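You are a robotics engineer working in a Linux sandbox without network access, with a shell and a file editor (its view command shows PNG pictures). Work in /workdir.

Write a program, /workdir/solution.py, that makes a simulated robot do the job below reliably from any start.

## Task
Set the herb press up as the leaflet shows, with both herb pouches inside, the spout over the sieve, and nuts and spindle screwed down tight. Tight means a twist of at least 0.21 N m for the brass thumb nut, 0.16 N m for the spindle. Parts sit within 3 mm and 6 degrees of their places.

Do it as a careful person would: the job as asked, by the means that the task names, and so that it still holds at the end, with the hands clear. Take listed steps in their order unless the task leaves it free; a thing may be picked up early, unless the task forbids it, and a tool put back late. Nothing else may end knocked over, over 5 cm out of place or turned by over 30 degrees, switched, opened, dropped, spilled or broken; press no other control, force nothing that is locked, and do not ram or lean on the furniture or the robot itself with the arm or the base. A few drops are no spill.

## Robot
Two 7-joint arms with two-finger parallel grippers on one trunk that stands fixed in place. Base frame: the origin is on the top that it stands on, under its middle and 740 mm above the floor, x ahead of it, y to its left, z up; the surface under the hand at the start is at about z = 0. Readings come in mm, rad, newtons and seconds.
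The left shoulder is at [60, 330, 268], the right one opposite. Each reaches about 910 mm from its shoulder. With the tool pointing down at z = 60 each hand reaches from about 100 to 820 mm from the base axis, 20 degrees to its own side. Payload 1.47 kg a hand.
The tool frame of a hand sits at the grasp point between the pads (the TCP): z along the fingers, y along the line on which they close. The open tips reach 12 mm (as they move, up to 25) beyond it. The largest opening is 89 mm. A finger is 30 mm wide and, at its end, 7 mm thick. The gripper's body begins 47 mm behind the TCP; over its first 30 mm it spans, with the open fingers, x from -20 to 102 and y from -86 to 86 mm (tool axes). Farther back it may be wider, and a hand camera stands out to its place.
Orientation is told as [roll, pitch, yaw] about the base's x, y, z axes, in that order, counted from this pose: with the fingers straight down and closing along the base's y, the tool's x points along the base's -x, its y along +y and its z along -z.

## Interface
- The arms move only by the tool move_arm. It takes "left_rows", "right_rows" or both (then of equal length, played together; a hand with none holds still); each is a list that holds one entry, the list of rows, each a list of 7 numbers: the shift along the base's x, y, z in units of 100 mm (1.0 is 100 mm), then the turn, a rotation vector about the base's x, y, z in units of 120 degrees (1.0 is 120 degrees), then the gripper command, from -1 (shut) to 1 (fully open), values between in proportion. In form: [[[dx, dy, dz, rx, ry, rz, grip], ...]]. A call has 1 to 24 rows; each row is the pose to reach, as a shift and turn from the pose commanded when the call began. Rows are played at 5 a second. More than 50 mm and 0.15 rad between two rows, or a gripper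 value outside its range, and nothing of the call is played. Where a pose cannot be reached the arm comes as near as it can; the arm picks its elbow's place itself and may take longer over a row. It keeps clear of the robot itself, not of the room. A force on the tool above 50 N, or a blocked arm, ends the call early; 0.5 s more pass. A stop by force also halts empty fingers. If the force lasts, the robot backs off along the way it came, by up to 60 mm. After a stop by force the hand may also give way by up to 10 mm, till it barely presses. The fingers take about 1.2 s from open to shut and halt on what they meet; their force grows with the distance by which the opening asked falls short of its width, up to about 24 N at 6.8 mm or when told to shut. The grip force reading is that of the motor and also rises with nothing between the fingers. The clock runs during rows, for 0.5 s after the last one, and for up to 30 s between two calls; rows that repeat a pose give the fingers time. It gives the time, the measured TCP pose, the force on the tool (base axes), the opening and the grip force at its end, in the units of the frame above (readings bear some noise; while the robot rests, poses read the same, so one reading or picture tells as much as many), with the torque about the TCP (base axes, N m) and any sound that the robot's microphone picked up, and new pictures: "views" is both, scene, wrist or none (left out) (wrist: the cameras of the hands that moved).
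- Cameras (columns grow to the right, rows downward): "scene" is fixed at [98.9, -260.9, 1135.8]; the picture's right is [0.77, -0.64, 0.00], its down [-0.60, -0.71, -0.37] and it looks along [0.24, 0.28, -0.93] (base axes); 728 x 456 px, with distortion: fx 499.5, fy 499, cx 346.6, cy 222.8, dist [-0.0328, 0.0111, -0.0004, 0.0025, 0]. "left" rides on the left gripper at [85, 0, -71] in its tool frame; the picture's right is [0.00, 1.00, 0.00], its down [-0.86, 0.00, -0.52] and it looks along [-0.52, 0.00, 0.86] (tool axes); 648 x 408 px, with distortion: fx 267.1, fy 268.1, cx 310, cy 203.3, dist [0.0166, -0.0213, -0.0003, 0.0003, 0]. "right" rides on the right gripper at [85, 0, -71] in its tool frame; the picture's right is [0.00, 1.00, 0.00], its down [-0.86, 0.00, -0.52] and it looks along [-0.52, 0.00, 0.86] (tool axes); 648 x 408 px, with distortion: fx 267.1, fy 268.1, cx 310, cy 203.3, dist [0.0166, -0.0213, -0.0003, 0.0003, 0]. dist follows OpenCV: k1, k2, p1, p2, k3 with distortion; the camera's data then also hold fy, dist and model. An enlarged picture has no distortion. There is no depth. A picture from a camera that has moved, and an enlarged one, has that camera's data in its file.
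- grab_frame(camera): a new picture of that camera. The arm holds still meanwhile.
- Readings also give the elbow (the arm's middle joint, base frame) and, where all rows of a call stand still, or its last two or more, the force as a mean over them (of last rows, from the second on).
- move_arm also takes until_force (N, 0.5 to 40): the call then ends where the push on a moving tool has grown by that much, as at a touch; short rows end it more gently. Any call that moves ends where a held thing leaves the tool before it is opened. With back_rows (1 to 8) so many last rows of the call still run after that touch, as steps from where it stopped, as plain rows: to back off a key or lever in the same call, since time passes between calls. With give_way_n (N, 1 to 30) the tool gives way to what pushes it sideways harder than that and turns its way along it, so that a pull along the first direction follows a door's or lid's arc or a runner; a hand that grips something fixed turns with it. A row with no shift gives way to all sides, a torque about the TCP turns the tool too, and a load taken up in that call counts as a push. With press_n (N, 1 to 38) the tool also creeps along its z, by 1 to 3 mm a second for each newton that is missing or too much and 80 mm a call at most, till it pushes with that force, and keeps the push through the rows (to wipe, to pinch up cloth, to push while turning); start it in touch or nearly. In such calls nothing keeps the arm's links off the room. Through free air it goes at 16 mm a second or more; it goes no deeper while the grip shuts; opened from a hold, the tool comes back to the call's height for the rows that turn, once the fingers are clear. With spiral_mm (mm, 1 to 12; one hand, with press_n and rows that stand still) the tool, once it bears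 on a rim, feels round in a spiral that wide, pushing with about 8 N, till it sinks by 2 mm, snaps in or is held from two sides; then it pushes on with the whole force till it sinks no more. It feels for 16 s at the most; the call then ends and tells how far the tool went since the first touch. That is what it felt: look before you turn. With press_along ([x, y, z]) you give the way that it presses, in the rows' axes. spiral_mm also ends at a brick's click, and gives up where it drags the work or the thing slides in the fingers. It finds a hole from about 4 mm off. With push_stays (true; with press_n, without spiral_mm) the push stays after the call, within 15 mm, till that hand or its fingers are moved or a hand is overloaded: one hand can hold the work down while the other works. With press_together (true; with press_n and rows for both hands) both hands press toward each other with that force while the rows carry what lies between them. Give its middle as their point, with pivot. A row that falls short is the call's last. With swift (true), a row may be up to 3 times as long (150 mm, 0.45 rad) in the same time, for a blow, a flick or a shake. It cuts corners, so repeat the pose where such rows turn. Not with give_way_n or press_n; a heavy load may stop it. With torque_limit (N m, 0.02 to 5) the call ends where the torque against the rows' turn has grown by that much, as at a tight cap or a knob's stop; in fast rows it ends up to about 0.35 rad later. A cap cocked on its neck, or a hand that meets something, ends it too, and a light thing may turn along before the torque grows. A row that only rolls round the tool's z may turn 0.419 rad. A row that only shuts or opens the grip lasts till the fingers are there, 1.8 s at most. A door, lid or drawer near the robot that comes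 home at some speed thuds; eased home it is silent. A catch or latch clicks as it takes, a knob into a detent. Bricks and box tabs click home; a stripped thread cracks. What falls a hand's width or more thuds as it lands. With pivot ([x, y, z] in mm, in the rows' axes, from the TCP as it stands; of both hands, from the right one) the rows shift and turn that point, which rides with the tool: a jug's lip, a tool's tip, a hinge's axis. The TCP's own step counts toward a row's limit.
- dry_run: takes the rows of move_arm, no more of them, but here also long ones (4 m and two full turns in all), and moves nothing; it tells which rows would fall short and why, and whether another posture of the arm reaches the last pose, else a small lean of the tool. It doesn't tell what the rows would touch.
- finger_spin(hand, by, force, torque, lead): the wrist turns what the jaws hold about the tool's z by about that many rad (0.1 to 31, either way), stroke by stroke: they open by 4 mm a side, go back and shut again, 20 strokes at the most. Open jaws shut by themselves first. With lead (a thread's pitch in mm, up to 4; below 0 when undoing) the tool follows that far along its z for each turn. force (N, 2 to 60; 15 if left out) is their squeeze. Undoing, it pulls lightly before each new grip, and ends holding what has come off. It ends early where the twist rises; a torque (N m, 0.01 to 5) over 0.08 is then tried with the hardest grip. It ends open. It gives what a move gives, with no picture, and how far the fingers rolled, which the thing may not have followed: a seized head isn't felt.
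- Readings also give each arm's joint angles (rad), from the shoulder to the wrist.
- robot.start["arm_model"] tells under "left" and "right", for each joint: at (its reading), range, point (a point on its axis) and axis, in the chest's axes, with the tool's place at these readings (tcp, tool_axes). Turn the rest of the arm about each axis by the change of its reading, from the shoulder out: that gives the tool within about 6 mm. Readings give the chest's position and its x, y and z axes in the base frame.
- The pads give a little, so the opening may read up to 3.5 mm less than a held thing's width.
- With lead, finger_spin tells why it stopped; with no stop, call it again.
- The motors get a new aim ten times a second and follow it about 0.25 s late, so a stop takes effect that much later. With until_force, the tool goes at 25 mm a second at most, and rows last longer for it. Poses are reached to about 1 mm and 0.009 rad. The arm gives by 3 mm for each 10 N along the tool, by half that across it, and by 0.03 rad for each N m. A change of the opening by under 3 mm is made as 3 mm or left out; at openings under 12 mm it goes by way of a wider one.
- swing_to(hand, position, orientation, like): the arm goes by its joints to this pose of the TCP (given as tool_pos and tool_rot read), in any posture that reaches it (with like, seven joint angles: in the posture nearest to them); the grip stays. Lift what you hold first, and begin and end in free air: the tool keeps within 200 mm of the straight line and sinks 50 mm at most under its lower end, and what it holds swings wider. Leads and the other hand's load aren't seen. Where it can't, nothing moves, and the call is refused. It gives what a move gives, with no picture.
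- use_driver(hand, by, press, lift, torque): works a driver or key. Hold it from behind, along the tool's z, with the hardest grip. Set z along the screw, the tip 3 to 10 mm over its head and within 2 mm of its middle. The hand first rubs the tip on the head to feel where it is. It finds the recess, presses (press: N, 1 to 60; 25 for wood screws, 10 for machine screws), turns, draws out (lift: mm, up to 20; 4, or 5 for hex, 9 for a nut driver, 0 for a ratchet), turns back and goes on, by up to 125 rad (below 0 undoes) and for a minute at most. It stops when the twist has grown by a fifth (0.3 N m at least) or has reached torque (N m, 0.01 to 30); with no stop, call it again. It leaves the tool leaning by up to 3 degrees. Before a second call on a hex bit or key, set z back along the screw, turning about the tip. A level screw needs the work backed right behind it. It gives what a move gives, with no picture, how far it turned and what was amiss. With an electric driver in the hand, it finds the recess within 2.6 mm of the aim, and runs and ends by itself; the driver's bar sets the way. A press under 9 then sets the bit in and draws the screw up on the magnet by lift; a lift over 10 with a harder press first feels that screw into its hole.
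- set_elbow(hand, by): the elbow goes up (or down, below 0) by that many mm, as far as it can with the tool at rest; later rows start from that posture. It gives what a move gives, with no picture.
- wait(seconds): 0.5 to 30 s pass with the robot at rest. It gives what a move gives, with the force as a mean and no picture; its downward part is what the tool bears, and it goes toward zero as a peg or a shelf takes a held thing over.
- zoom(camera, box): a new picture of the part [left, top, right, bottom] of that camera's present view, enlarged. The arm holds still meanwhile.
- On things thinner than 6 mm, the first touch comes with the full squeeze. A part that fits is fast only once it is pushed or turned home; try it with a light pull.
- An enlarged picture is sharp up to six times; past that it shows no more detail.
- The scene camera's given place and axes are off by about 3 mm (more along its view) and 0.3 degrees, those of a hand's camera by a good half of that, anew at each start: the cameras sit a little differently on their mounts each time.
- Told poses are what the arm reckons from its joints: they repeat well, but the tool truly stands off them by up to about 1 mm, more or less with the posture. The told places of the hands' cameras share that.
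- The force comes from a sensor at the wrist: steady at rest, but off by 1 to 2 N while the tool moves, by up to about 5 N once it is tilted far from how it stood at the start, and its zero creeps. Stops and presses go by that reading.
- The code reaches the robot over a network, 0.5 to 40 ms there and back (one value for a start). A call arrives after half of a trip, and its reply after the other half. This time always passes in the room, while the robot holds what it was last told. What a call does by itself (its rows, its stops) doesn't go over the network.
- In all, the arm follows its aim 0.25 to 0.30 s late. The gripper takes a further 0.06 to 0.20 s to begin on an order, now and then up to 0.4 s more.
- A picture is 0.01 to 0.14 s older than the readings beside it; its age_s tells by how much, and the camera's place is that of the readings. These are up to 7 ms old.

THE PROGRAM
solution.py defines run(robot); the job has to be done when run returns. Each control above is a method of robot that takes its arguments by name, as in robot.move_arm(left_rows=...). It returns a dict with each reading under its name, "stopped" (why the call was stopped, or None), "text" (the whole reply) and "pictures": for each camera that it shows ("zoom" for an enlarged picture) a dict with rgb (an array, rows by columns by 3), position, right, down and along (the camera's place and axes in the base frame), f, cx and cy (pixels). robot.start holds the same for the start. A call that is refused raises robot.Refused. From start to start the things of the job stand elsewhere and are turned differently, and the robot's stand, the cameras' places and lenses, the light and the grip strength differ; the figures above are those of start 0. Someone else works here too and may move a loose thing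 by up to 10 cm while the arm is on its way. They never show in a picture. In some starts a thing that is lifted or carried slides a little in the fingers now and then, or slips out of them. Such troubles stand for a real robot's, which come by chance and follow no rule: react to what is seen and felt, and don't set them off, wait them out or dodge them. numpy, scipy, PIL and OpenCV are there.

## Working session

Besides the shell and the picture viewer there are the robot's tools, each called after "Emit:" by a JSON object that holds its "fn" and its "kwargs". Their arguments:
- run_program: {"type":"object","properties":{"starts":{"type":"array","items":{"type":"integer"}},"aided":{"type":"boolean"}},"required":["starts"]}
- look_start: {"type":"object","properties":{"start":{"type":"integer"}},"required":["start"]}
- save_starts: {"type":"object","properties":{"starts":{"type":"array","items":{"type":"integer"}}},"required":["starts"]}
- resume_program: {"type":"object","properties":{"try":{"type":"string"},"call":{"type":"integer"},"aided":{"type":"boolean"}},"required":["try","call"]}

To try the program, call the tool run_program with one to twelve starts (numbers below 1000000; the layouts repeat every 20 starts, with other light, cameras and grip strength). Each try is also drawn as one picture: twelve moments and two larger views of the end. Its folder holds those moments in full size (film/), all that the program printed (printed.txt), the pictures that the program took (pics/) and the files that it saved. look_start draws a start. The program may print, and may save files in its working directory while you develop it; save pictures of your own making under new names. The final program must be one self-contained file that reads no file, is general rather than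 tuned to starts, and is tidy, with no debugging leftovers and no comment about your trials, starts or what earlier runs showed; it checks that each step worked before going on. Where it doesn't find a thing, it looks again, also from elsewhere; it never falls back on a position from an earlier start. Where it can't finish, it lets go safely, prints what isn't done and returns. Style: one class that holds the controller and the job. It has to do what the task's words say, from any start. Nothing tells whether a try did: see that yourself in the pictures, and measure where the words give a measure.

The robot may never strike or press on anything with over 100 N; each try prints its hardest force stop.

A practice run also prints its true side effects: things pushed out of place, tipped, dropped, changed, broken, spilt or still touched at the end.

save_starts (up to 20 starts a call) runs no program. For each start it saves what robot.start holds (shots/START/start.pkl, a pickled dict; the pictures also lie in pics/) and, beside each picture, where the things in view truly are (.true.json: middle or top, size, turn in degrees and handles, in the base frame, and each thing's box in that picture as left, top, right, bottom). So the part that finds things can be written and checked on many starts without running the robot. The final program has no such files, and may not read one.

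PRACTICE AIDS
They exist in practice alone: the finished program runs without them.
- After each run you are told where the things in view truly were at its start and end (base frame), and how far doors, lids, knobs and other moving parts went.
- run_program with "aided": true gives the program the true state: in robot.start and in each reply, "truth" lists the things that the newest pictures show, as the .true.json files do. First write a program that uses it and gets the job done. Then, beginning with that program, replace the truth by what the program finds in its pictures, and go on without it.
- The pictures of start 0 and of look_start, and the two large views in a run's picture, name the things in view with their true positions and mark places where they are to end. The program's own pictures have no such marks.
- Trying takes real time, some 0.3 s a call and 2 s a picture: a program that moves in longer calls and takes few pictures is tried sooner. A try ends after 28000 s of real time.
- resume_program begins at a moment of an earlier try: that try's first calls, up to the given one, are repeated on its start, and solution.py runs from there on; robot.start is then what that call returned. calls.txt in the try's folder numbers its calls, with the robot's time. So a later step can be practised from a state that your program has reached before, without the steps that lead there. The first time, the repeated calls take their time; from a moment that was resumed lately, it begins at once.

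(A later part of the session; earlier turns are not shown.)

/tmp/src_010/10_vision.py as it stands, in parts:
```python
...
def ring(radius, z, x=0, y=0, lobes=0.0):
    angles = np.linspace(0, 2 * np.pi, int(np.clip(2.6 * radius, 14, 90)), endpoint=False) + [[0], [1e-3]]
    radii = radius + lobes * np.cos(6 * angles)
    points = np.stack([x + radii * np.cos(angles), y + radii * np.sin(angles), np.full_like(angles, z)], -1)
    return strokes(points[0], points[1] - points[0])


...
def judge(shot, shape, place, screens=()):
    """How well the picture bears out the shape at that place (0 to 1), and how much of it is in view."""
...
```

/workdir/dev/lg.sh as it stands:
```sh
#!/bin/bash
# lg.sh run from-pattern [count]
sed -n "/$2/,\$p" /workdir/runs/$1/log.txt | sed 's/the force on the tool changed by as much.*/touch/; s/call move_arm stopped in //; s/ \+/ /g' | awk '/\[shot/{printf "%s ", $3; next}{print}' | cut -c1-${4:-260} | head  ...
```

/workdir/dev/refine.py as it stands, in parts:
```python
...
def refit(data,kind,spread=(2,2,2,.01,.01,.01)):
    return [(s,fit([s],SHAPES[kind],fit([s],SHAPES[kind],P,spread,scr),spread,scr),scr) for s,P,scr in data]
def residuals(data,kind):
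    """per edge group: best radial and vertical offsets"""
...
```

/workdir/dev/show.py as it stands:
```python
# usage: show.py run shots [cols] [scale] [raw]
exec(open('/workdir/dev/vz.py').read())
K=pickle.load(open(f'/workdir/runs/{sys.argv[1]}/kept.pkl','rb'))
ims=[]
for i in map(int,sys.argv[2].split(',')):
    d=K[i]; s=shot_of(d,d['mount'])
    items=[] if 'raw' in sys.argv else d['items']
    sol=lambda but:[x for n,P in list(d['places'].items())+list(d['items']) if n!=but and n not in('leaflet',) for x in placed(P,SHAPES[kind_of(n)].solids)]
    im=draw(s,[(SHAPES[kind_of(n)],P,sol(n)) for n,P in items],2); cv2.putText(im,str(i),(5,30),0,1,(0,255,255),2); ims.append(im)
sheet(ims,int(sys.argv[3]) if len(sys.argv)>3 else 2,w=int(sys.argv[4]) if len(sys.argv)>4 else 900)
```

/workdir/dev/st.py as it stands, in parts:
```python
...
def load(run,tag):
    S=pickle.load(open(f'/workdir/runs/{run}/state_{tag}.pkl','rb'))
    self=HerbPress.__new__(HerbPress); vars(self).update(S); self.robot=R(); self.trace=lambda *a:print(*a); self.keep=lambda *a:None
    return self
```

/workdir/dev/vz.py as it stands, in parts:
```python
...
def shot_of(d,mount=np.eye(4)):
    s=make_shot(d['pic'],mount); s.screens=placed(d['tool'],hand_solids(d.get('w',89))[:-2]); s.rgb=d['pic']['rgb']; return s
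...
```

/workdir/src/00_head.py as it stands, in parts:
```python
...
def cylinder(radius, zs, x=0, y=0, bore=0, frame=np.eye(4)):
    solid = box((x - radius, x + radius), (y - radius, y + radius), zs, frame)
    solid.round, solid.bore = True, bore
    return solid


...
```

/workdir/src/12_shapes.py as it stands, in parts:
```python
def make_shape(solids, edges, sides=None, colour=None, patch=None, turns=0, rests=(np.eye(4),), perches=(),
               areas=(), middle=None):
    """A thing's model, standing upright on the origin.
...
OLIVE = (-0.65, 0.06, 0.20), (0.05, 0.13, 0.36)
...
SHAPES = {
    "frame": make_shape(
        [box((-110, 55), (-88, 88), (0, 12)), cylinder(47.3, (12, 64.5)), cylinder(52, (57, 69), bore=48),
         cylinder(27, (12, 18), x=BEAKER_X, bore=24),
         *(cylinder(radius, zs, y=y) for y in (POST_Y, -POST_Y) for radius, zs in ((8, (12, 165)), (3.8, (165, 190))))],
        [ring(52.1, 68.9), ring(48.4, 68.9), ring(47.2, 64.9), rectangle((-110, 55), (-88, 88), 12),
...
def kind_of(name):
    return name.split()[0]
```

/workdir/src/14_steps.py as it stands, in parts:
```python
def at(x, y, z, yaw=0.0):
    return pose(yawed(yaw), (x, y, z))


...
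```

```bash
cd /workdir; dev/lg.sh 011_start6 'STEP spindle' 50 200; dev/lg.sh 011_start6 'STEP' 200 200 | grep -E 'down|seated|spun|probe|spiral|disc|load'
```

```text
832 STEP spindle
832 take spindle left 22 23 block [ 0.31 0.42 0. 1.97 1. 1.02 -2.21] [0.86 1.1 0. 0.8 0.77 0.97 1.75]
70 840 seen [488.5 -49.3 18.55] [-0.54 1.8 -0.95] 1.523 0.7
843 row 3 (left hand): touch
845 ERROR spindle the fingers met something on the way down
848 take spindle left 24 37 block [-0.09 0.47 0.45 1.96 0.78 0.93 -2.12] [ 1.1 0.94 0. 1.1 -0.78 0.67 -1.9 ]
71 852 seen [489.71 -50.66 19.07] [ 1.21 -1.36 0.53] 1.534 0.69
72 858 seen [490.4 -50.89 19.04] [ 0.69 -0.23 -0.03] 1.534 0.69
858 row 3 (left hand): touch
859 ERROR spindle the fingers met something beside it
863 take spindle left 20 37 block [ 0.32 0.39 0. 2.01 1.03 0.99 -2.2 ] [ 1.07 0.9 0. 1.19 -0.79 0.55 -1.98]
73 866 seen [489.71 -50.7 19.01] [-0.68 0.18 -0.02] 1.535 0.67
74 872 seen [489.04 -50.94 19.41] [-0.68 -0.24 0.4 ] 1.538 0.7
872 row 3 (left hand): touch
873 ERROR spindle the fingers met something beside it
877 take spindle left 20 37 block [ 0.31 0.4 0. 2. 1.02 1. -2.21] [ 1.13 1. 0. 0.99 -0.8 0.81 -1.79]
75 880 seen [489.58 -50.83 18.58] [ 0.54 0.11 -0.83] 1.531 0.69
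881 row 5 (left hand): touch
886 ERROR spindle the fingers met something on the way down
889 take spindle left 20 37 block [ 0.31 0.4 0. 2. 1.02 1. -2.21] [ 1.1 0.94 0. 1.11 -0.79 0.66 -1.89]
76 892 seen [489.61 -50.64 18.69] [0.03 0.19 0.1 ] 1.533 0.67
77 898 seen [490.4 -50.88 19.02] [ 0.79 -0.24 0.33] 1.538 0.7
898 row 3 (left hand): touch
899 ERROR spindle the fingers met something beside it
903 take spindle left 20 33 block [ 0.32 0.39 0. 2.01 1.03 0.99 -2.2 ] [ 1.16 1.09 0. 0.83 -0.78 0.95 -1.74]
78 906 seen [489.97 -50.64 18.79] [-0.43 0.24 -0.23] 1.533 0.69
79 911 seen [489. -50.96 18.7 ] [-0.97 -0.32 -0.09] 1.529 0.7
911 row 3 (left hand): touch
913 ERROR spindle the fingers met something beside it
80 81 
16 83 load [ 0.64 -0.18 -0.27] [ 0.11 0.05 -0. ] 0.83 0.83
87 down [-0.12 0.13 3.95] [-0.4 0. -0.1] 43.2
17 92 load [-0.03 -0.03 -0.09] [ 0.03 -0.23 -0. ] 0.82 0.82
97 down [0.51 0.35 0.15] [0. 0.2 0.5] 43.2
99 seated beaker [0.41 0.28 0.61] [-0.09 0.21 -0. ] 0.85
21 113 load [ 0.01 -0.14 -0.59] [ 0.03 0.09 -0. ] 0.77 0.76
120 down [ 0.04 0.27 -0.32] [-0.3 0.3 0.3] 46.4
122 seated sieve [-0.25 0.65 0.23] [0.05 0.28 0. ] 0.76
25 150 load [-0. 1.55 -0.2 ] [-0.12 0.03 -0.36] 0.68 0.68
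156 down [ 0.33 -0.24 0.08] [-0.5 -0.7 0.6] 5.2
158 seated pan [-0.21 0.51 -0.04] [ 0.26 -0.01 -0.15] 0.71
158 STEP disc
158 take disc left 31 25 None [ 1.17 -0.43 0. 2.8 0.06 1.27 0.09] [ 0.59 0.2 0. 2.14 -0.1 1.3 -0.15]
29 182 load [0.75 0.07 0.09] [ 0.07 0. -0.04] 0.79 0.81
191 down [-0.16 0.36 -1.18] [ 0.6 -0.8 0.5] 48.1
193 take disc left 51 12 frame [ 0.53 -0.17 0. 2.61 -0. 0.7 0.44] [ 0.86 0.27 0. 2.01 -0. 0.86 -0.18]
32 212 load [0.99 0.14 0.53] [ 0.06 -0. -0. ] 0.82 0.82
217 down [-0.03 0.28 -0.27] [-0.1 -0.2 -0.5] 48.4
220 seated disc [-0.68 -0.18 -0.43] [0.14 0.05 0. ] 0.77
36 241 load [ 1.16 -0.1 -0.04] [0.09 0.13 0. ] 0.71 0.71
241 disc [ 1.07 -2.36 68.37] 0.7
248 down [ 0.33 -0.26 1.37] [ 0.2 -0.3 0.2] 57.7
251 seated sleeve [ 0.47 -1.78 1.53] [ 0.09 -0.03 0. ] 0.8
40 272 load [-0.04 0.21 0.7 ] [-0.07 1.13 0. ] 0.59 0.59
278 down [0.58 0.23 0.94] [ 0.2 -0.2 -0.4] 46.1
281 seated pouch 1 [-2.8 2.09 0.06] [ 0. -0.04 0. ] 0.0
282 seated pouch 1 [ 0.23 -1.07 0.24] [-0.03 0.03 -0. ] 0.75
45 300 load [-3.38 0.14 3.77] [-0.16 -4.74 0.01] 0.59 0.59
305 down [-0.08 -0.17 -0.37] [ 0. -0.1 -0.4] 44.7
308 seated pouch 2 [ 1.99 2.3 -0.24] [ 0.02 -0.05 0. ] 0.41
310 seated pouch 2 [-0.32 -1.81 -0.09] [ 0.03 -0.01 0. ] 0.58
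50 329 load [ 0.78 0.11 -0.22] [-0.05 0.21 0. ] 0.63 0.64
336 down [-0.1 -0.25 0.57] [ 0. -0.1 0.6] 22.0
338 seated plunger [-0.49 -2.29 0.42] [ 0.23 -0.07 0. ] 0.68
54 359 load [ 0.63 -0.03 0.07] [ 0.01 0.18 -0.13] 0.79 0.79
368 down [ 0.3 0.08 -0.77] [-0.1 0. -1.8] 28.1
370 seated crossbar [ 0.07 -1.9 1.54] [-0.62 -0.07 0.34] 0.72
58 388 load [-0.28 -0.24 0.48] [-0.01 1. -0. ] 0.81 0.82
393 down [ 0.1 -0.21 0.07] [ 1.2 0.4 -0.3] 28.7
408 seated nut 1 [-0.57 -0.51 7.59] [-0.1 -0.04 0. ] 0.59
410 seated nut 1 [0.4 0.34 5.48] [-0.07 0.16 -0. ] 0.57
475 spun [ 396.2 -128.2 212.7] [0.005, 0.003, 0.864] 44.4 ['chest axes: [[1.0, 0.0, 0.0], [0.0, 1.0, 0.0], [0.0, 0.0, 1.0]]', 'fingers rolled: 15.882', 'strokes: 6']
536 spun [ 395.4 -128.7 209.2] [0.002, -0.009, 0.86] 44.4 ['chest axes: [[1.0, 0.0, 0.0], [0.0, 1.0, 0.0], [0.0, 0.0, 1.0]]', 'fingers rolled: 15.708', 'strokes: 6']
559 spun [ 395.5 -128.3 209.7] [-0.001, 0.005, 2.88] 44.4 ['fingers rolled: 0.75', 'strokes: 3', 'stopped: the twist at the wrist rose to the torque asked for']
570 probe [(29.3, -0.01), 0.32, 0.26, 0.24, 0.2, 0.27, 0.29, 0.24, 0.22] [0.2 0.4 0.5]
573 seated nut 1 [ 2.87 -0.9 2.78] [-0.06 -0.05 -0. ] 0.61
573 ERROR nut 1 it binds before it is down
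576 seated nut 1 [ 0.38 -0.2 -0.86] [-0. -0.16 -0. ] 0.6
592 spun [ 395.8 -128.1 209.5] [0.0, 0.0, 2.321] 44.4 ['fingers rolled: 0.367', 'strokes: 2', 'stopped: the twist at the wrist rose to the torque asked for']
596 probe [(29.3, 0.01), 0.33] [1.3 0.4 0.3]
598 seated nut 1 [ 0.91 -0.57 1.08] [0.05 0.1 0. ] 0.62
66 616 load [-0.45 0.13 0.61] [-0.02 1.12 -0. ] 0.81 0.82
621 down [ 0.78 0.29 -0.47] [ 0.4 -0.1 0. ] 29.9
628 seated nut 2 [-0.36 0.79 7.51] [-0.01 0.04 0. ] 0.62
630 seated nut 2 [-0.2 0.41 7.24] [-0.18 0.16 0. ] 0.63
695 spun [395.9 7.5 215.9] [0.012, -0.005, -0.168] 44.4 ['chest axes: [[1.0, 0.0, 0.0], [0.0, 1.0, 0.0], [0.0, 0.0, 1.0]]', 'fingers rolled: 15.533', 'strokes: 6']
756 spun [396.4 7.6 212.1] [-0.003, -0.005, -0.345] 44.4 ['chest axes: [[1.0, 0.0, 0.0], [0.0, 1.0, 0.0], [0.0, 0.0, 1.0]]', 'fingers rolled: 15.882', 'strokes: 6']
817 spun [395.4 7.3 210.4] [-0.002, 0.01, -2.044] 44.4 ['fingers rolled: 8.011', 'strokes: 7', 'stopped: the twist at the wrist rose to the torque asked for']
829 probe [(29.3, 0.09), 0.3, 0.23, 0.23, 0.29, 0.32, 0.23, 0.23, 0.21] [ 0.6 -0.7 -0.2]
832 seated nut 2 [-0.27 -0.53 -1.8 ] [ 0.03 0.06 -0. ] 0.73
```

```bash
cd /workdir; tail -n +16 runs/008_start0/printed.txt | cut -c1-110 | head -12; cat dev/vz.py; python dev/show.py 011_start4 71,72,73,74 2 800; cp dev/a.png dev/b.png;  python dev/show.py 011_start6 70,72 2 800
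```

```text
n cmd [0.6 0.9 0. ] read [-0.2  1.3 -0.2] cam [-0.1  1.3  0. ] [-0.003, 0.002, -0.302] [-0.1  0.4 -0.6]
n cmd [0.6 0.6 0. ] read [ 0.9  0.9 -0.4] cam [ 0.7  0.6 -0.2] [-0.003, 0.002, -0.304] [ 0.2  0.1 -0.5]
z cmd [0.6 0.6 0. ] read [ 0.   0.  -0.3] cam [-0.1 -0.1 -0.3] [0.0, 0.0, -0.302] [-0.1 -0.3 -0.3]
z cmd [0.9 0.6 0. ] read [0.9 0.4 0.3] cam [0.5 0.2 0. ] [0.0, 0.0, -0.302] [ 0.2 -0.4 -0.2]
z cmd [0.9 0.9 0. ] read [ 0.2  1.  -0.1] cam [ 0.3  0.9 -0.1] [0.0, 0.0, -0.302] [ 0.2  0.  -0.4]
t: 28.2
left_tool_pos: [333.4, 206.3, 367.7]
left_tool_rot: [0.0, 0.0, 0.0]
left_ft_force: [-0.1, 0.0, 0.0]
left_moment: [0.01, -0.01, 0.0]
left_grip_width: 88.9
left_finger_force: 0.2
import sys,time,pickle,glob
sys.path.insert(0,'/workdir/dev')
for f in sorted(glob.glob('/workdir/src/[01]*.py')): exec(open(f).read())
np.set_printoptions(precision=2,suppress=True,linewidth=170)
from data import *
def shot_of(d,mount=np.eye(4)):
    s=make_shot(d['pic'],mount); s.screens=placed(d['tool'],hand_solids(d.get('w',89))[:-2]); s.rgb=d['pic']['rgb']; return s
def draw(s,items,k=1,crop=None):
    im=cv2.resize(s.rgb[:,:,::-1],None,fx=k,fy=k,interpolation=cv2.INTER_CUBIC); U=[]
    for j,(shape,place,*scr) in enumerate(items):
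        e,_=visible_edges(s,shape,place,*scr); u=project(s,apply(place,e[0])); U.append(u)
        for p in u: cv2.circle(im,tuple(np.round(((p+.5)*k-.5)*16).astype(int)),10,[(255,0,255),(255,255,0),(0,255,255),(0,0,255)][j%4],-1,cv2.LINE_AA,4)
    if crop and len(np.vstack(U)):
        U=np.vstack(U)*k; c=(U.max(0)+U.min(0))/2; r=max(np.ptp(U,axis=0)/[1.58,1])*.6
        M=np.array([[1,0,-c[0]+r*1.58],[0,1,-c[1]+r]],float); im=cv2.warpAffine(im,M,(int(r*3.16),int(r*2)))
    return im
def sheet(ims,cols,out='/workdir/dev/a.png',w=640):
    ims=[cv2.resize(i,(w,int(w*.633)),interpolation=cv2.INTER_AREA) for i in ims]
    while len(ims)%cols: ims.append(ims[0]*0)
    cv2.imwrite(out,np.vstack([np.hstack(ims[i:i+cols]) for i in range(0,len(ims),cols)]))
def rest_of(t):
    k=t['kind']; c=t['c']
    if k=='spindle':
        if t['tilt']<20: return pose(np.eye(3),[c[0],c[1],4])
        return None
    if k=='crossbar': return pose(yawed(t['yaw']+np.pi/2),[c[0],c[1],0])
    if k=='leaflet': return pose(yawed(t['yaw']+np.pi/2),[c[0]-96,c[1],0])
    return pose(yawed(t['yaw']),[c[0],c[1],30 if k=='nut' else 0])
```

View /workdir/dev/b.png

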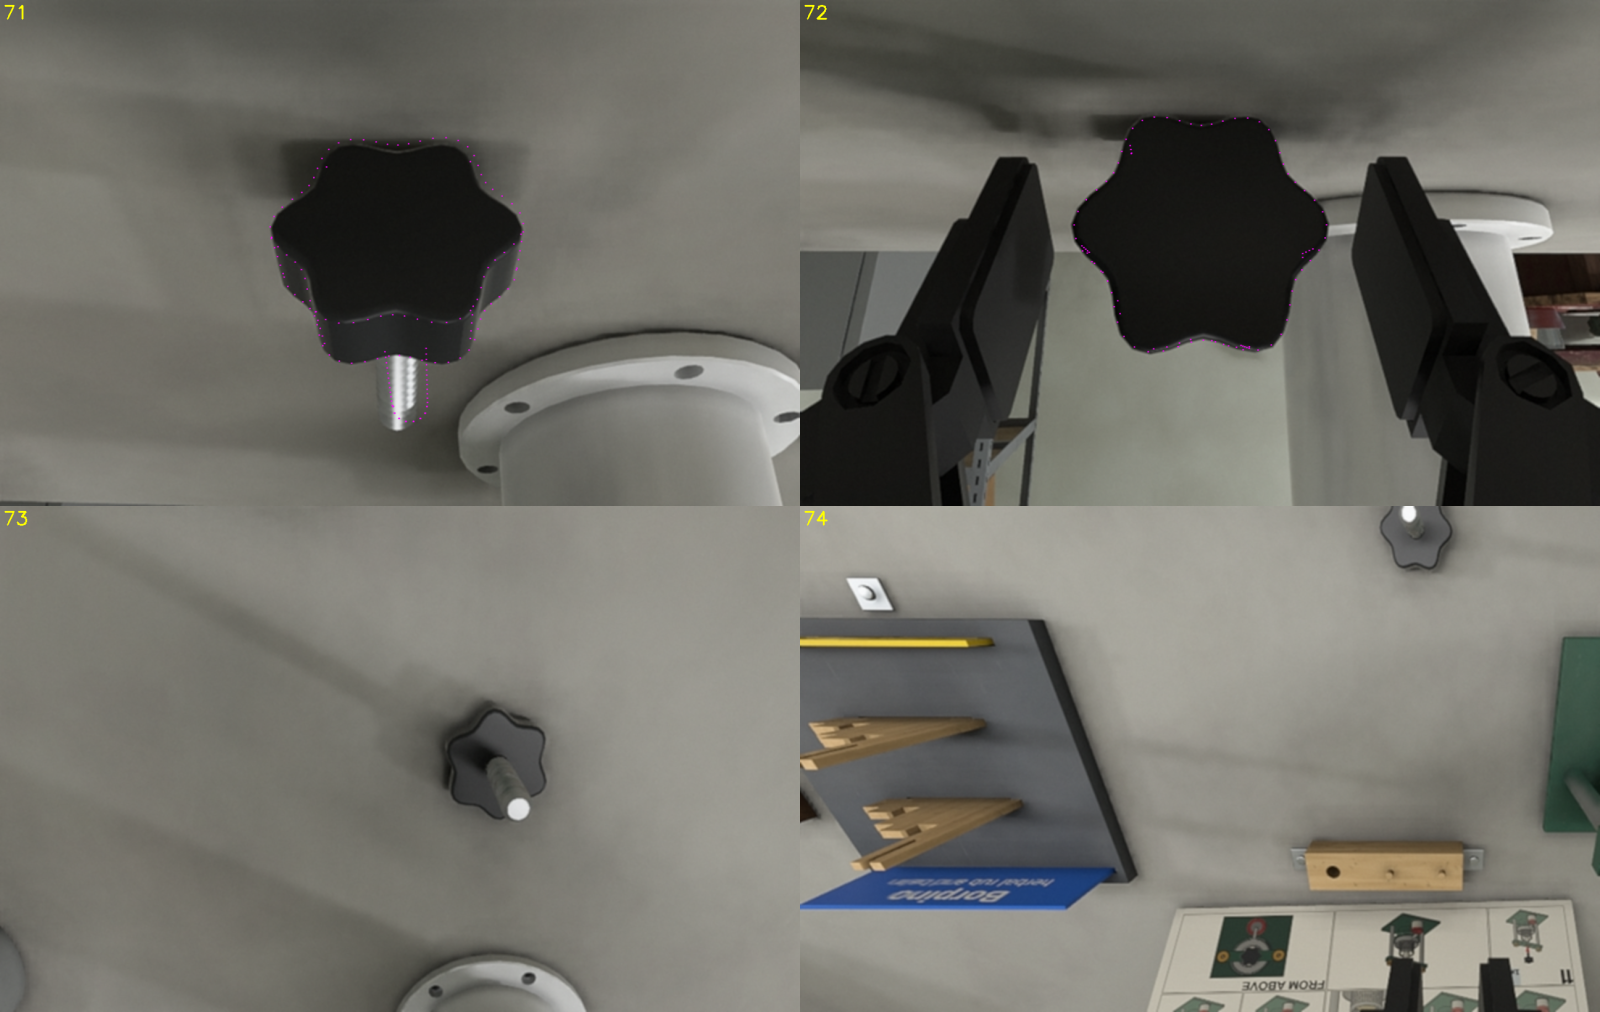

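View /workdir/dev/a.png

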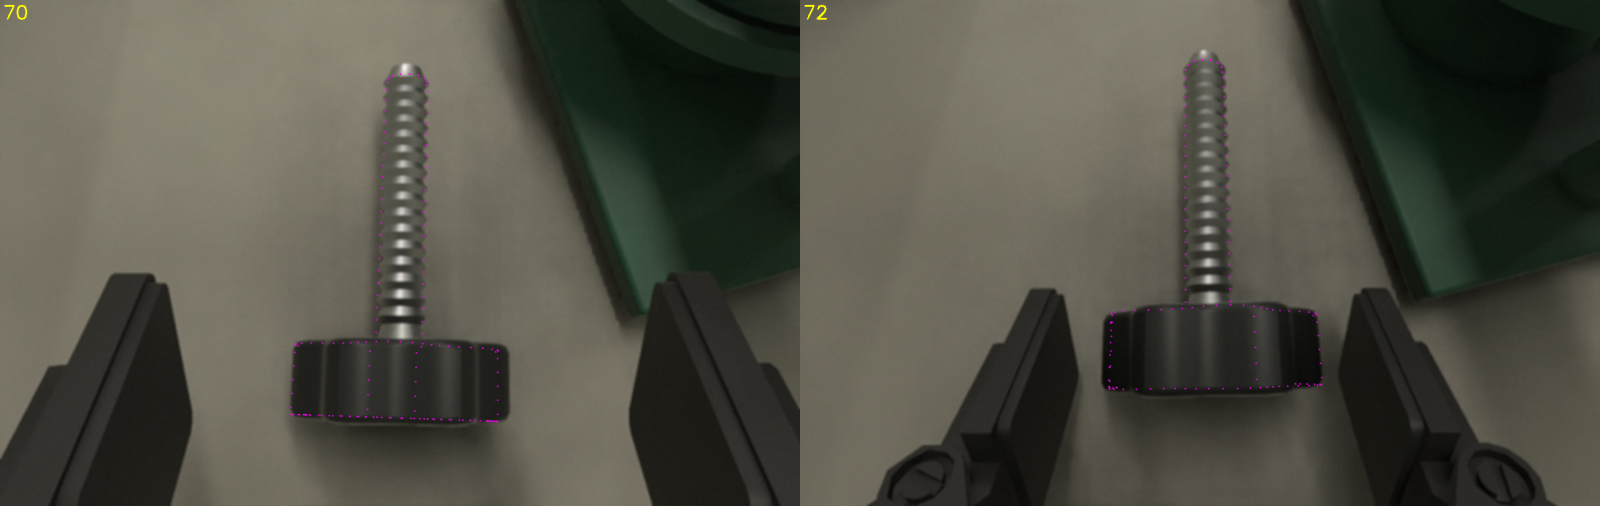

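```bash
cd /workdir; dev/lg.sh 011_start4 'STEP sleeve' 60 100 | grep -E '^[0-9]+ [0-9]+ ' | cut -c1-40 | tr '\n' ';'; python dev/show.py 011_start4 33,39,41,42,43,45,46,47,50 3 640
```

```text
31 197 seen [647.85 78.76 0.52] [-1.08 -;32 202 seen [647.9 78.56 -0.08] [ 0.05 -;33 211 load [-0.11 -0.19 -0.2 ] [-0.03 -;34 218 load [-0.24 -0.08 0.01] [ 0.09 -0;35 231 frame [ 0.11 0.08 -0.45] 0.8;36 240 seen [179.79 208.07 0.05] [0.26 0;37 246 seen [177.93 210. -0.22] [-1.86 1;38 253 load [-0.62 -0.26 0.17] [ 0.03 -1;39 267 seen [491.59 126.2 0.39] [ 1.7 -3;40 272 seen [491.9 125.8 0.05] [ 0.32 -0;41 280 load [-4.51 -0.25 3.33] [-0.13 -4;42 289 frame [-0.1 0.1 -0.4] 0.77;43 297 seen [176.43 -3.21 0.29] [ 0.61 -;44 302 seen [177.05 -3.27 0.29] [ 0.61 -;45 311 load [-8.06 -1.2 6. ] [ 0.14 -7.2;46 319 frame [-0.03 -0.02 -0.02] 0.81;47 325 seen [ 409.21 -276.89 -0.39] [-0.;48 330 seen [ 409.31 -276.95 -0.39] [ 0.;
```

View /workdir/dev/a.png

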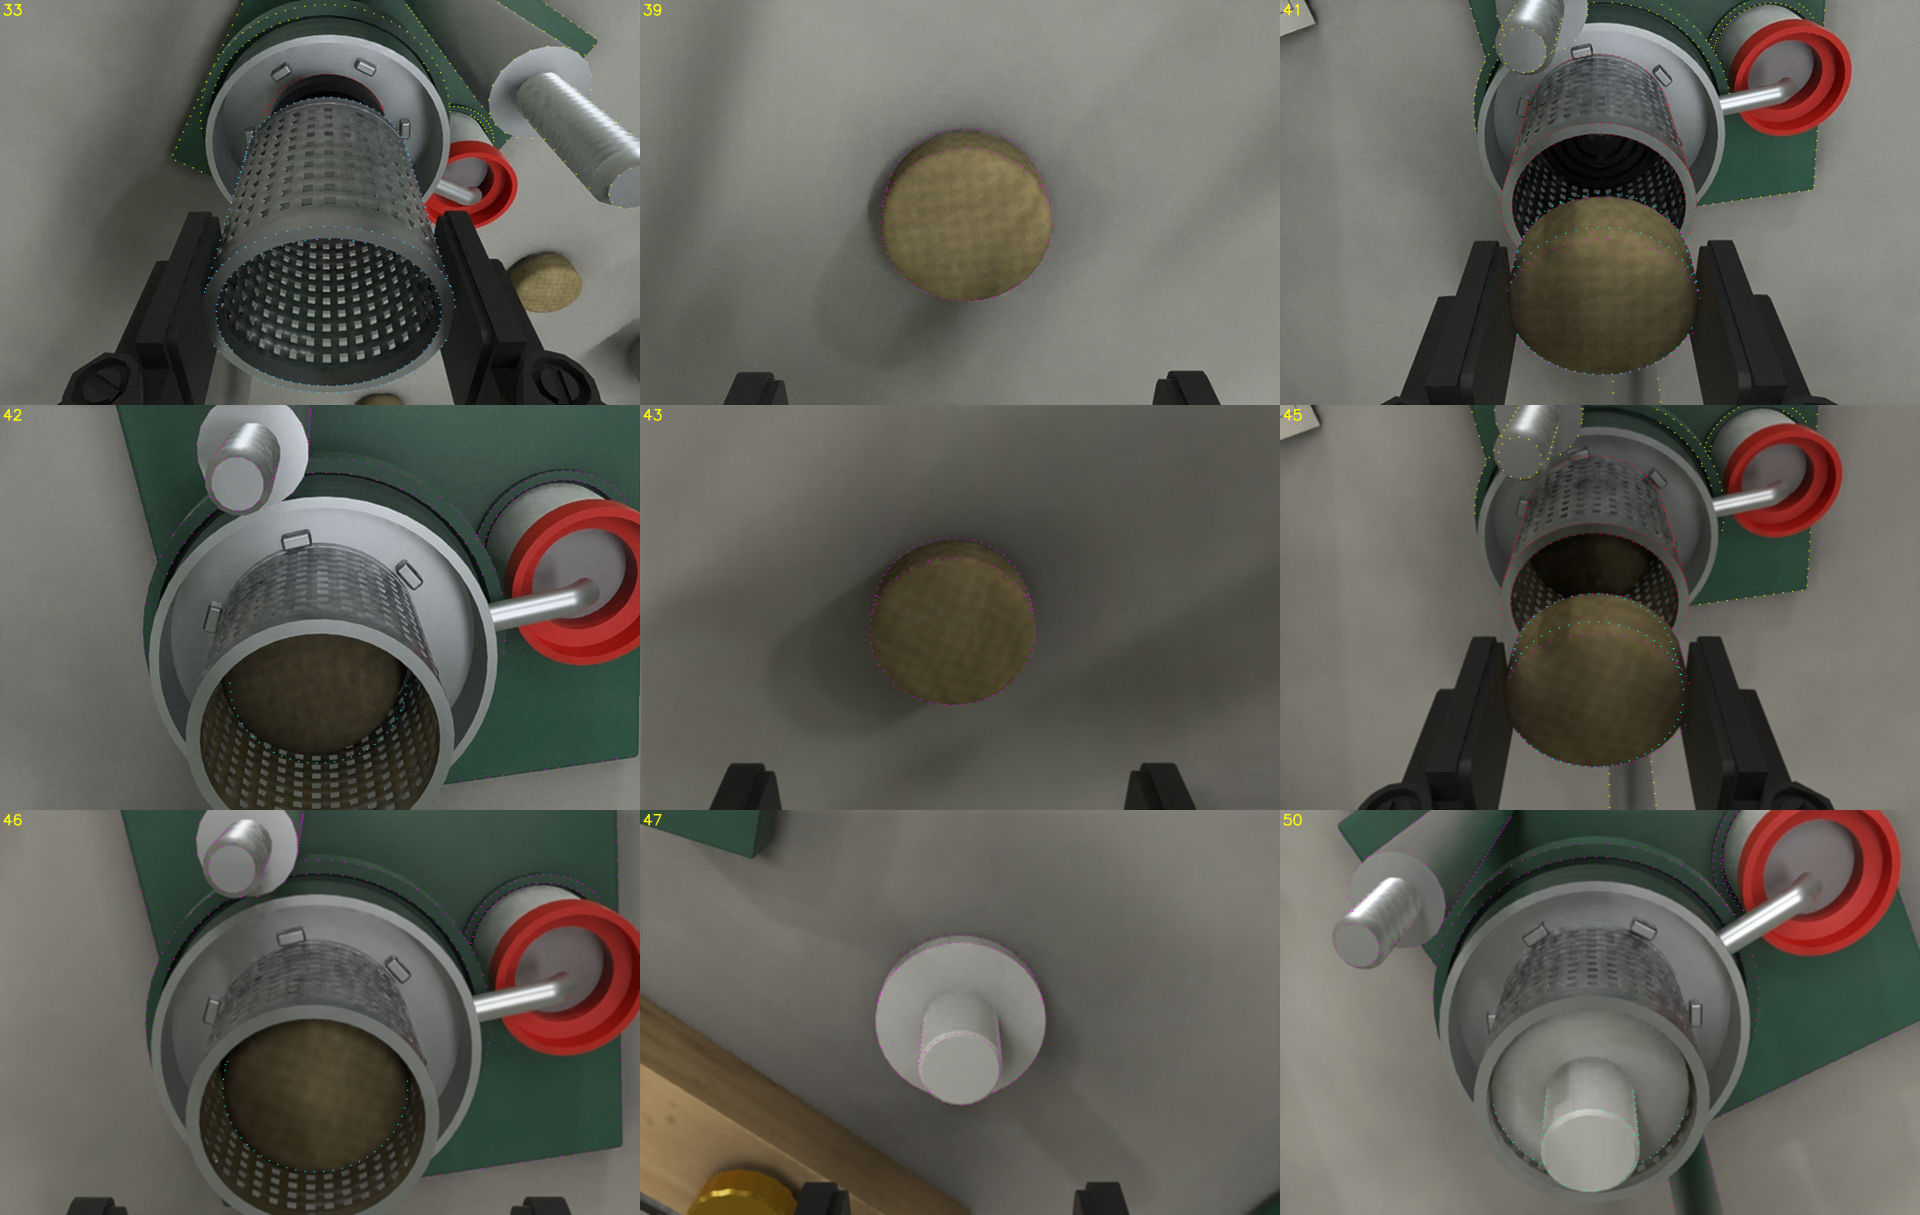

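```bash
cd /workdir; cat dev/refine.py; cat dev/an9.py; python dev/show.py 011_start4 40,41,44,45 2 900 raw
```

```text
# refine.py kind runs... : least-squares r,z of given rings over all kept sightings
exec(open('/workdir/dev/vz.py').read())
def collect(kind,runs,limit=60):
    out=[]
    for run in runs:
        for f in glob.glob(f'/workdir/runs/{run}/kept.pkl'):
            for d in pickle.load(open(f,'rb')):
                for n,P in d['items']:
                    if kind_of(n)!=kind: continue
                    allp=dict(d['places']); allp.update(dict(d['items']))
                    if d['held'] and d['held']['name'] not in dict(d['items']): allp[d['held']['name']]=d['tool']@d['held']['place']
                    out.append((d,P,[x for m,Q in allp.items() if m!=n for x in placed(Q,SHAPES[kind_of(m)].solids)]))
    idx=np.random.default_rng(0).permutation(len(out))[:limit]
    return [(shot_of(out[i][0],out[i][0]['mount']),)+out[i][1:] for i in idx]
def peaks(data,kind,x,y,rr,zz,top=5):
    sh=SHAPES[kind]; rs=np.arange(*rr,0.1); zs=np.arange(*zz,0.2); A=np.zeros((len(zs),len(rs))); N=A.copy()
    a=np.linspace(0,6.283,60,endpoint=False); u=np.c_[np.cos(a),np.sin(a),0*a]
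    for s,P,scr in data:
        g=s.image
        for i,z in enumerate(zs):
            if i%5==0: ok=in_view(s,apply(P,u*np.mean(rr)+[x,y,z]),scr+placed(P,[so for so in sh.solids if so.frame[2,3]-so.half[2]>z+3]))
            if ok.sum()<4: continue
            v=sample(g,project(s,apply(P,rs[:,None,None]*u[ok]+[x,y,z])))
            A[i]+=np.minimum(np.linalg.norm(np.gradient(v,axis=0),axis=2),0.04).sum(1); N[i]+=ok.sum()
    A/=N.clip(1)
    pk=sorted([(round(A[i,j]*1000,1),round(rs[j],1),round(zs[i],1)) for i,j in zip(*np.nonzero(A==ndimage.maximum_filter(A,(9,7))))],reverse=True)[:top]
    print(kind,(x,y),'power,r,z:',[tuple(map(float,p)) for p in pk])
    return cv2.resize(cv2.applyColorMap((A/A.max()*255).astype(np.uint8)[::-1],cv2.COLORMAP_TURBO),(320,300),interpolation=cv2.INTER_NEAREST)
def refit(data,kind,spread=(2,2,2,.01,.01,.01)):
    return [(s,fit([s],SHAPES[kind],fit([s],SHAPES[kind],P,spread,scr),spread,scr),scr) for s,P,scr in data]
def residuals(data,kind):
    """per edge group: best radial and vertical offsets"""
    sh=SHAPES[kind]
    for gi,g in enumerate(sh.edges):
        R=[];M=[];tot=0
        one=Rec(**{**vars(sh),'edges':[g],'sides':[]}); c=g[0].mean(0)
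        for s,P,scr in data:
            try: e,_=visible_edges(s,one,P,scr)
            except Exception: continue
            if e.shape[1]<3: continue
            W=apply(P,e); n,off,ok=nearest_edges(s,W,2.5); tot+=len(ok)
            rad=np.cross(e[1]-e[0],UP)*10; rad*=np.sign(((e[0]-c)*rad).sum(1))[:,None]
            u=project(s,W[0]); cols=[((project(s,apply(P,e[0]+0.1*d))-u)*n).sum(1)*10 for d in (rad,UP,np.eye(3)[0],np.eye(3)[1])]
            R.append(np.array(cols).T[ok]); M.append(off[ok])
        if not R: continue
        R=np.vstack(R); M=np.concatenate(M); x=np.zeros(4)
        for _ in range(10):
            w=1/(1+(M-R@x)**2); x=np.linalg.solve(R.T@(R*w[:,None])+np.eye(4),R.T@(w*M))
        print(f'{kind} edge {gi} centre {c} r {np.linalg.norm(g[0]-c,axis=1).mean():.1f}: dr,dz,dx,dy',x,'found',round(len(M)/tot,2),'rms',np.sqrt(np.median((M-R@x)**2)).round(2))
if __name__=='__main__':
    data=refit(collect('frame',['009_*']),'frame')
    print(np.mean([judge(s,SHAPES['frame'],P,scr)[0] for s,P,scr in data])); residuals(data,'frame')
    ims=[peaks(data,'frame',BEAKER_X,0,(21,30),(9,22)),peaks(data,'frame',0,0,(45,54),(54,72),7)]
    cv2.imwrite('dev/a.png',np.hstack(ims))
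exec(open('/workdir/dev/refine.py').read().split("if __name__")[0])
for kind in ('beaker','sieve','pan','disc','crossbar','nut','frame'):
    data=[d for d in collect(kind,['010_start6','010_start12','010_start14','009_*'],30)]
    data=[d for d in refit(data,kind) if judge(d[0],SHAPES[kind],d[1],d[2])[0]>.45]
    print(kind,len(data),np.round([judge(s,SHAPES[kind],P,scr)[0] for s,P,scr in data],2)); residuals(data,kind)
    if kind=='disc': peaks(data,'disc',0,0,(2,26),(6,10),12)
    if kind=='pan': peaks(data,'pan',0,0,(1,4),(7,13),3); peaks(data,'pan',0,0,(41,48),(20,27),4)
    if kind=='nut': peaks(data,'nut',0,0,(3,16),(12,18),6)
```

View /workdir/dev/a.png

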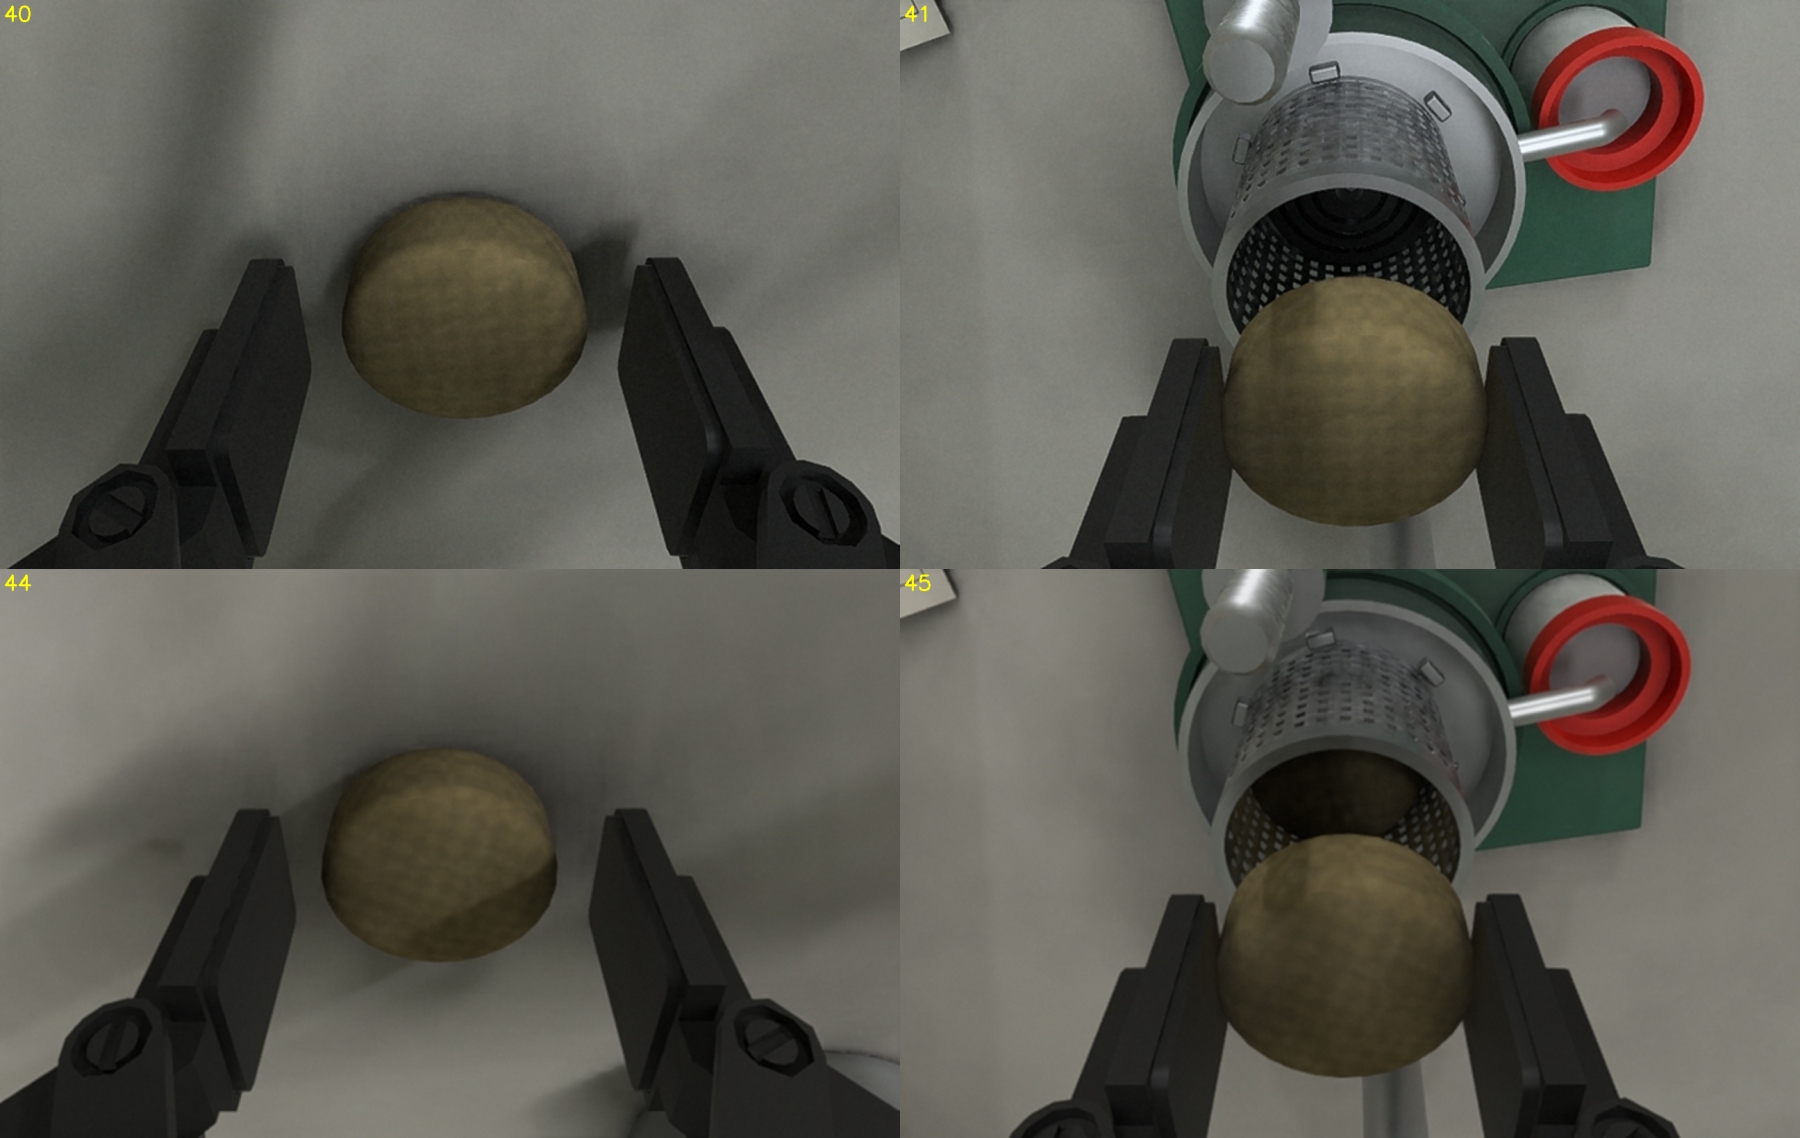

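```bash
cd /workdir; cat > dev/an14.py <<'E'
exec(open('/workdir/dev/refine.py').read().split("if __name__")[0])
def coll(kind):
    out=[]
    for f in sorted(glob.glob('/workdir/runs/011_*/kept.pkl')):
        for d in pickle.load(open(f,'rb')):
            it=[(n,P) for n,P in d['items'] if kind_of(n)==kind]
            if not it: continue
            n,P=it[0]
            if d['held'] and d['held']['name']==n: P=d['tool']@d['held']['place']; tag='load'
            elif P[2,3]<5: P=at(*P[:2,3],0); tag='bench'
            else: continue
            out.append((shot_of(d,d['mount']),P,[]))
    return out
for kind in sys.argv[1:]:
    data=coll(kind)
    models=[None] if kind!='pouch' else [(22.9,17.5,22.9,2,23.1),(22.3,17.5,22.3,2.5,23),(22,18,22,2,22.8),(21.5,18.5,21.5,1.5,22.8),(22.5,17,22.5,3,22.8)]
    for m in models:
        if m: SHAPES['pouch']=make_shape([cylinder(min(m[0],m[2]),(m[3],m[1]))],[ring(m[0],m[1]),ring(m[2],m[3])],sides=[cylinder(m[4],(6,14))],colour=OLIVE,patch=ring(18,20))
        D=refit(data,kind,(2,2,.05,.001,.001,.001))
        print(kind,m,len(D),np.round(np.mean([judge(s,SHAPES[kind],P,scr)[0] for s,P,scr in D]),3)); residuals(D,kind)
        F=refit(D,kind,(3,3,3,.03,.03,.001)); dz=[b[1][2,3]-a[1][2,3] for a,b in zip(D,F)]; print('   free dz',np.round([np.mean(dz),np.std(dz)],2))
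E
python dev/an14.py pouch sleeve plunger nut disc beaker sieve 2>&1 | cut -c1-170
```

```text
pouch (22.9, 17.5, 22.9, 2, 23.1) 27 0.582
pouch edge 0 centre [-0.  -0.  17.5] r 22.9: dr,dz,dx,dy [ 0.06 -0.05  0.02 -0.05] found 0.89 rms 0.61
pouch edge 1 centre [-0. -0.  2.] r 22.9: dr,dz,dx,dy [-0.03 -0.03 -0.01  0.04] found 0.95 rms 0.77
   free dz [-0.06  0.73]
pouch (22.3, 17.5, 22.3, 2.5, 23) 27 0.536
pouch edge 0 centre [-0.   0.  17.5] r 22.3: dr,dz,dx,dy [ 0.07  0.04 -0.03 -0.02] found 0.82 rms 0.71
pouch edge 1 centre [-0.   0.   2.5] r 22.3: dr,dz,dx,dy [0.08 0.05 0.05 0.  ] found 0.95 rms 0.67
   free dz [1.36 1.26]
pouch (22, 18, 22, 2, 22.8) 27 0.55
pouch edge 0 centre [-0.  0. 18.] r 22.0: dr,dz,dx,dy [ 0.08 -0.03  0.   -0.01] found 0.81 rms 0.64
pouch edge 1 centre [-0.  0.  2.] r 22.0: dr,dz,dx,dy [ 0.1   0.14 -0.01 -0.02] found 0.96 rms 0.64
   free dz [1.1  1.53]
pouch (21.5, 18.5, 21.5, 1.5, 22.8) 27 0.496
pouch edge 0 centre [-0.   0.  18.5] r 21.5: dr,dz,dx,dy [ 0.04  0.02 -0.02 -0.  ] found 0.77 rms 0.67
pouch edge 1 centre [-0.   0.   1.5] r 21.5: dr,dz,dx,dy [ 0.05 -0.02  0.01  0.03] found 0.93 rms 0.73
   free dz [0.84 1.55]
pouch (22.5, 17, 22.5, 3, 22.8) 27 0.501
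pouch edge 0 centre [-0. -0. 17.] r 22.5: dr,dz,dx,dy [ 0.09  0.11 -0.04 -0.  ] found 0.84 rms 0.91
pouch edge 1 centre [-0. -0.  3.] r 22.5: dr,dz,dx,dy [ 0.02 -0.    0.03  0.03] found 0.97 rms 0.65
   free dz [1.43 1.41]
sleeve None 16 0.746
sleeve edge 0 centre [-0.  0. 62.] r 29.0: dr,dz,dx,dy [ 0.03  0.   -0.    0.  ] found 0.94 rms 0.29
sleeve edge 1 centre [-0.  0. 62.] r 25.7: dr,dz,dx,dy [ 0.19 -0.02 -0.    0.01] found 1.0 rms 0.33
sleeve edge 2 centre [-0.  0.  0.] r 29.0: dr,dz,dx,dy [ 0.02  0.22 -0.02 -0.01] found 0.96 rms 0.33
   free dz [0.15 0.26]
plunger None 9 0.653
plunger edge 0 centre [-0.  -0.   7.7] r 25.1: dr,dz,dx,dy [-0.06 -0.25  0.01 -0.  ] found 0.92 rms 0.19
plunger edge 1 centre [-0. -0.  0.] r 25.1: dr,dz,dx,dy [-0.05  0.77 -0.12  0.02] found 0.97 rms 0.47
plunger edge 2 centre [-0. -0. 36.] r 10.6: dr,dz,dx,dy [-0.3  -0.04 -0.04  0.08] found 0.84 rms 0.79
   free dz [-0.1   0.84]
nut None 5 0.735
nut edge 0 centre [-0.  -0.  15.8] r 14.4: dr,dz,dx,dy [-0.15 -0.26  0.27  0.03] found 0.96 rms 0.54
nut edge 1 centre [-0.   0.   5.2] r 14.7: dr,dz,dx,dy [ 0.12  0.12  0.14 -0.  ] found 1.0 rms 0.36
nut edge 2 centre [-0.  0. 16.] r 4.4: dr,dz,dx,dy [-0.07 -0.3   0.19 -0.01] found 1.0 rms 0.2
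   free dz [-0.81  0.4 ]
disc None 20 0.798
disc edge 0 centre [ 0. -0.  9.] r 24.5: dr,dz,dx,dy [-0.09 -0.18  0.04 -0.02] found 0.98 rms 0.32
disc edge 1 centre [ 0.  -0.   0.9] r 24.5: dr,dz,dx,dy [-0.04  0.06 -0.02 -0.01] found 0.98 rms 0.21
disc edge 2 centre [-0.  0.  9.] r 3.6: dr,dz,dx,dy [ 0.01 -0.09  0.07 -0.03] found 1.0 rms 0.23
   free dz [-0.67  0.51]
beaker None 13 0.809
beaker edge 0 centre [-0.  0. 36.] r 22.0: dr,dz,dx,dy [-0.06 -0.06  0.03  0.  ] found 0.94 rms 0.25
beaker edge 1 centre [ 0. -0. 36.] r 19.3: dr,dz,dx,dy [ 0.01 -0.07  0.02  0.  ] found 0.95 rms 0.25
beaker edge 2 centre [-0.   0.   1.5] r 22.0: dr,dz,dx,dy [ 0.02  0.5  -0.1  -0.03] found 0.98 rms 0.22
   free dz [-0.36  0.35]
sieve None 12 0.819
sieve edge 0 centre [-0. -0. 21.] r 23.4: dr,dz,dx,dy [-0.05 -0.06 -0.01  0.  ] found 0.98 rms 0.21
sieve edge 1 centre [-0.  0. 21.] r 20.8: dr,dz,dx,dy [ 0.01 -0.01  0.   -0.01] found 1.0 rms 0.19
sieve edge 2 centre [-0.  -0.   9.6] r 23.4: dr,dz,dx,dy [ 0.01  0.3  -0.    0.02] found 1.0 rms 0.24
sieve edge 3 centre [-0.  0. 12.] r 15.4: dr,dz,dx,dy [ 0.02  0.01 -0.02  0.01] found 1.0 rms 0.23
   free dz [-0.15  0.39]
```

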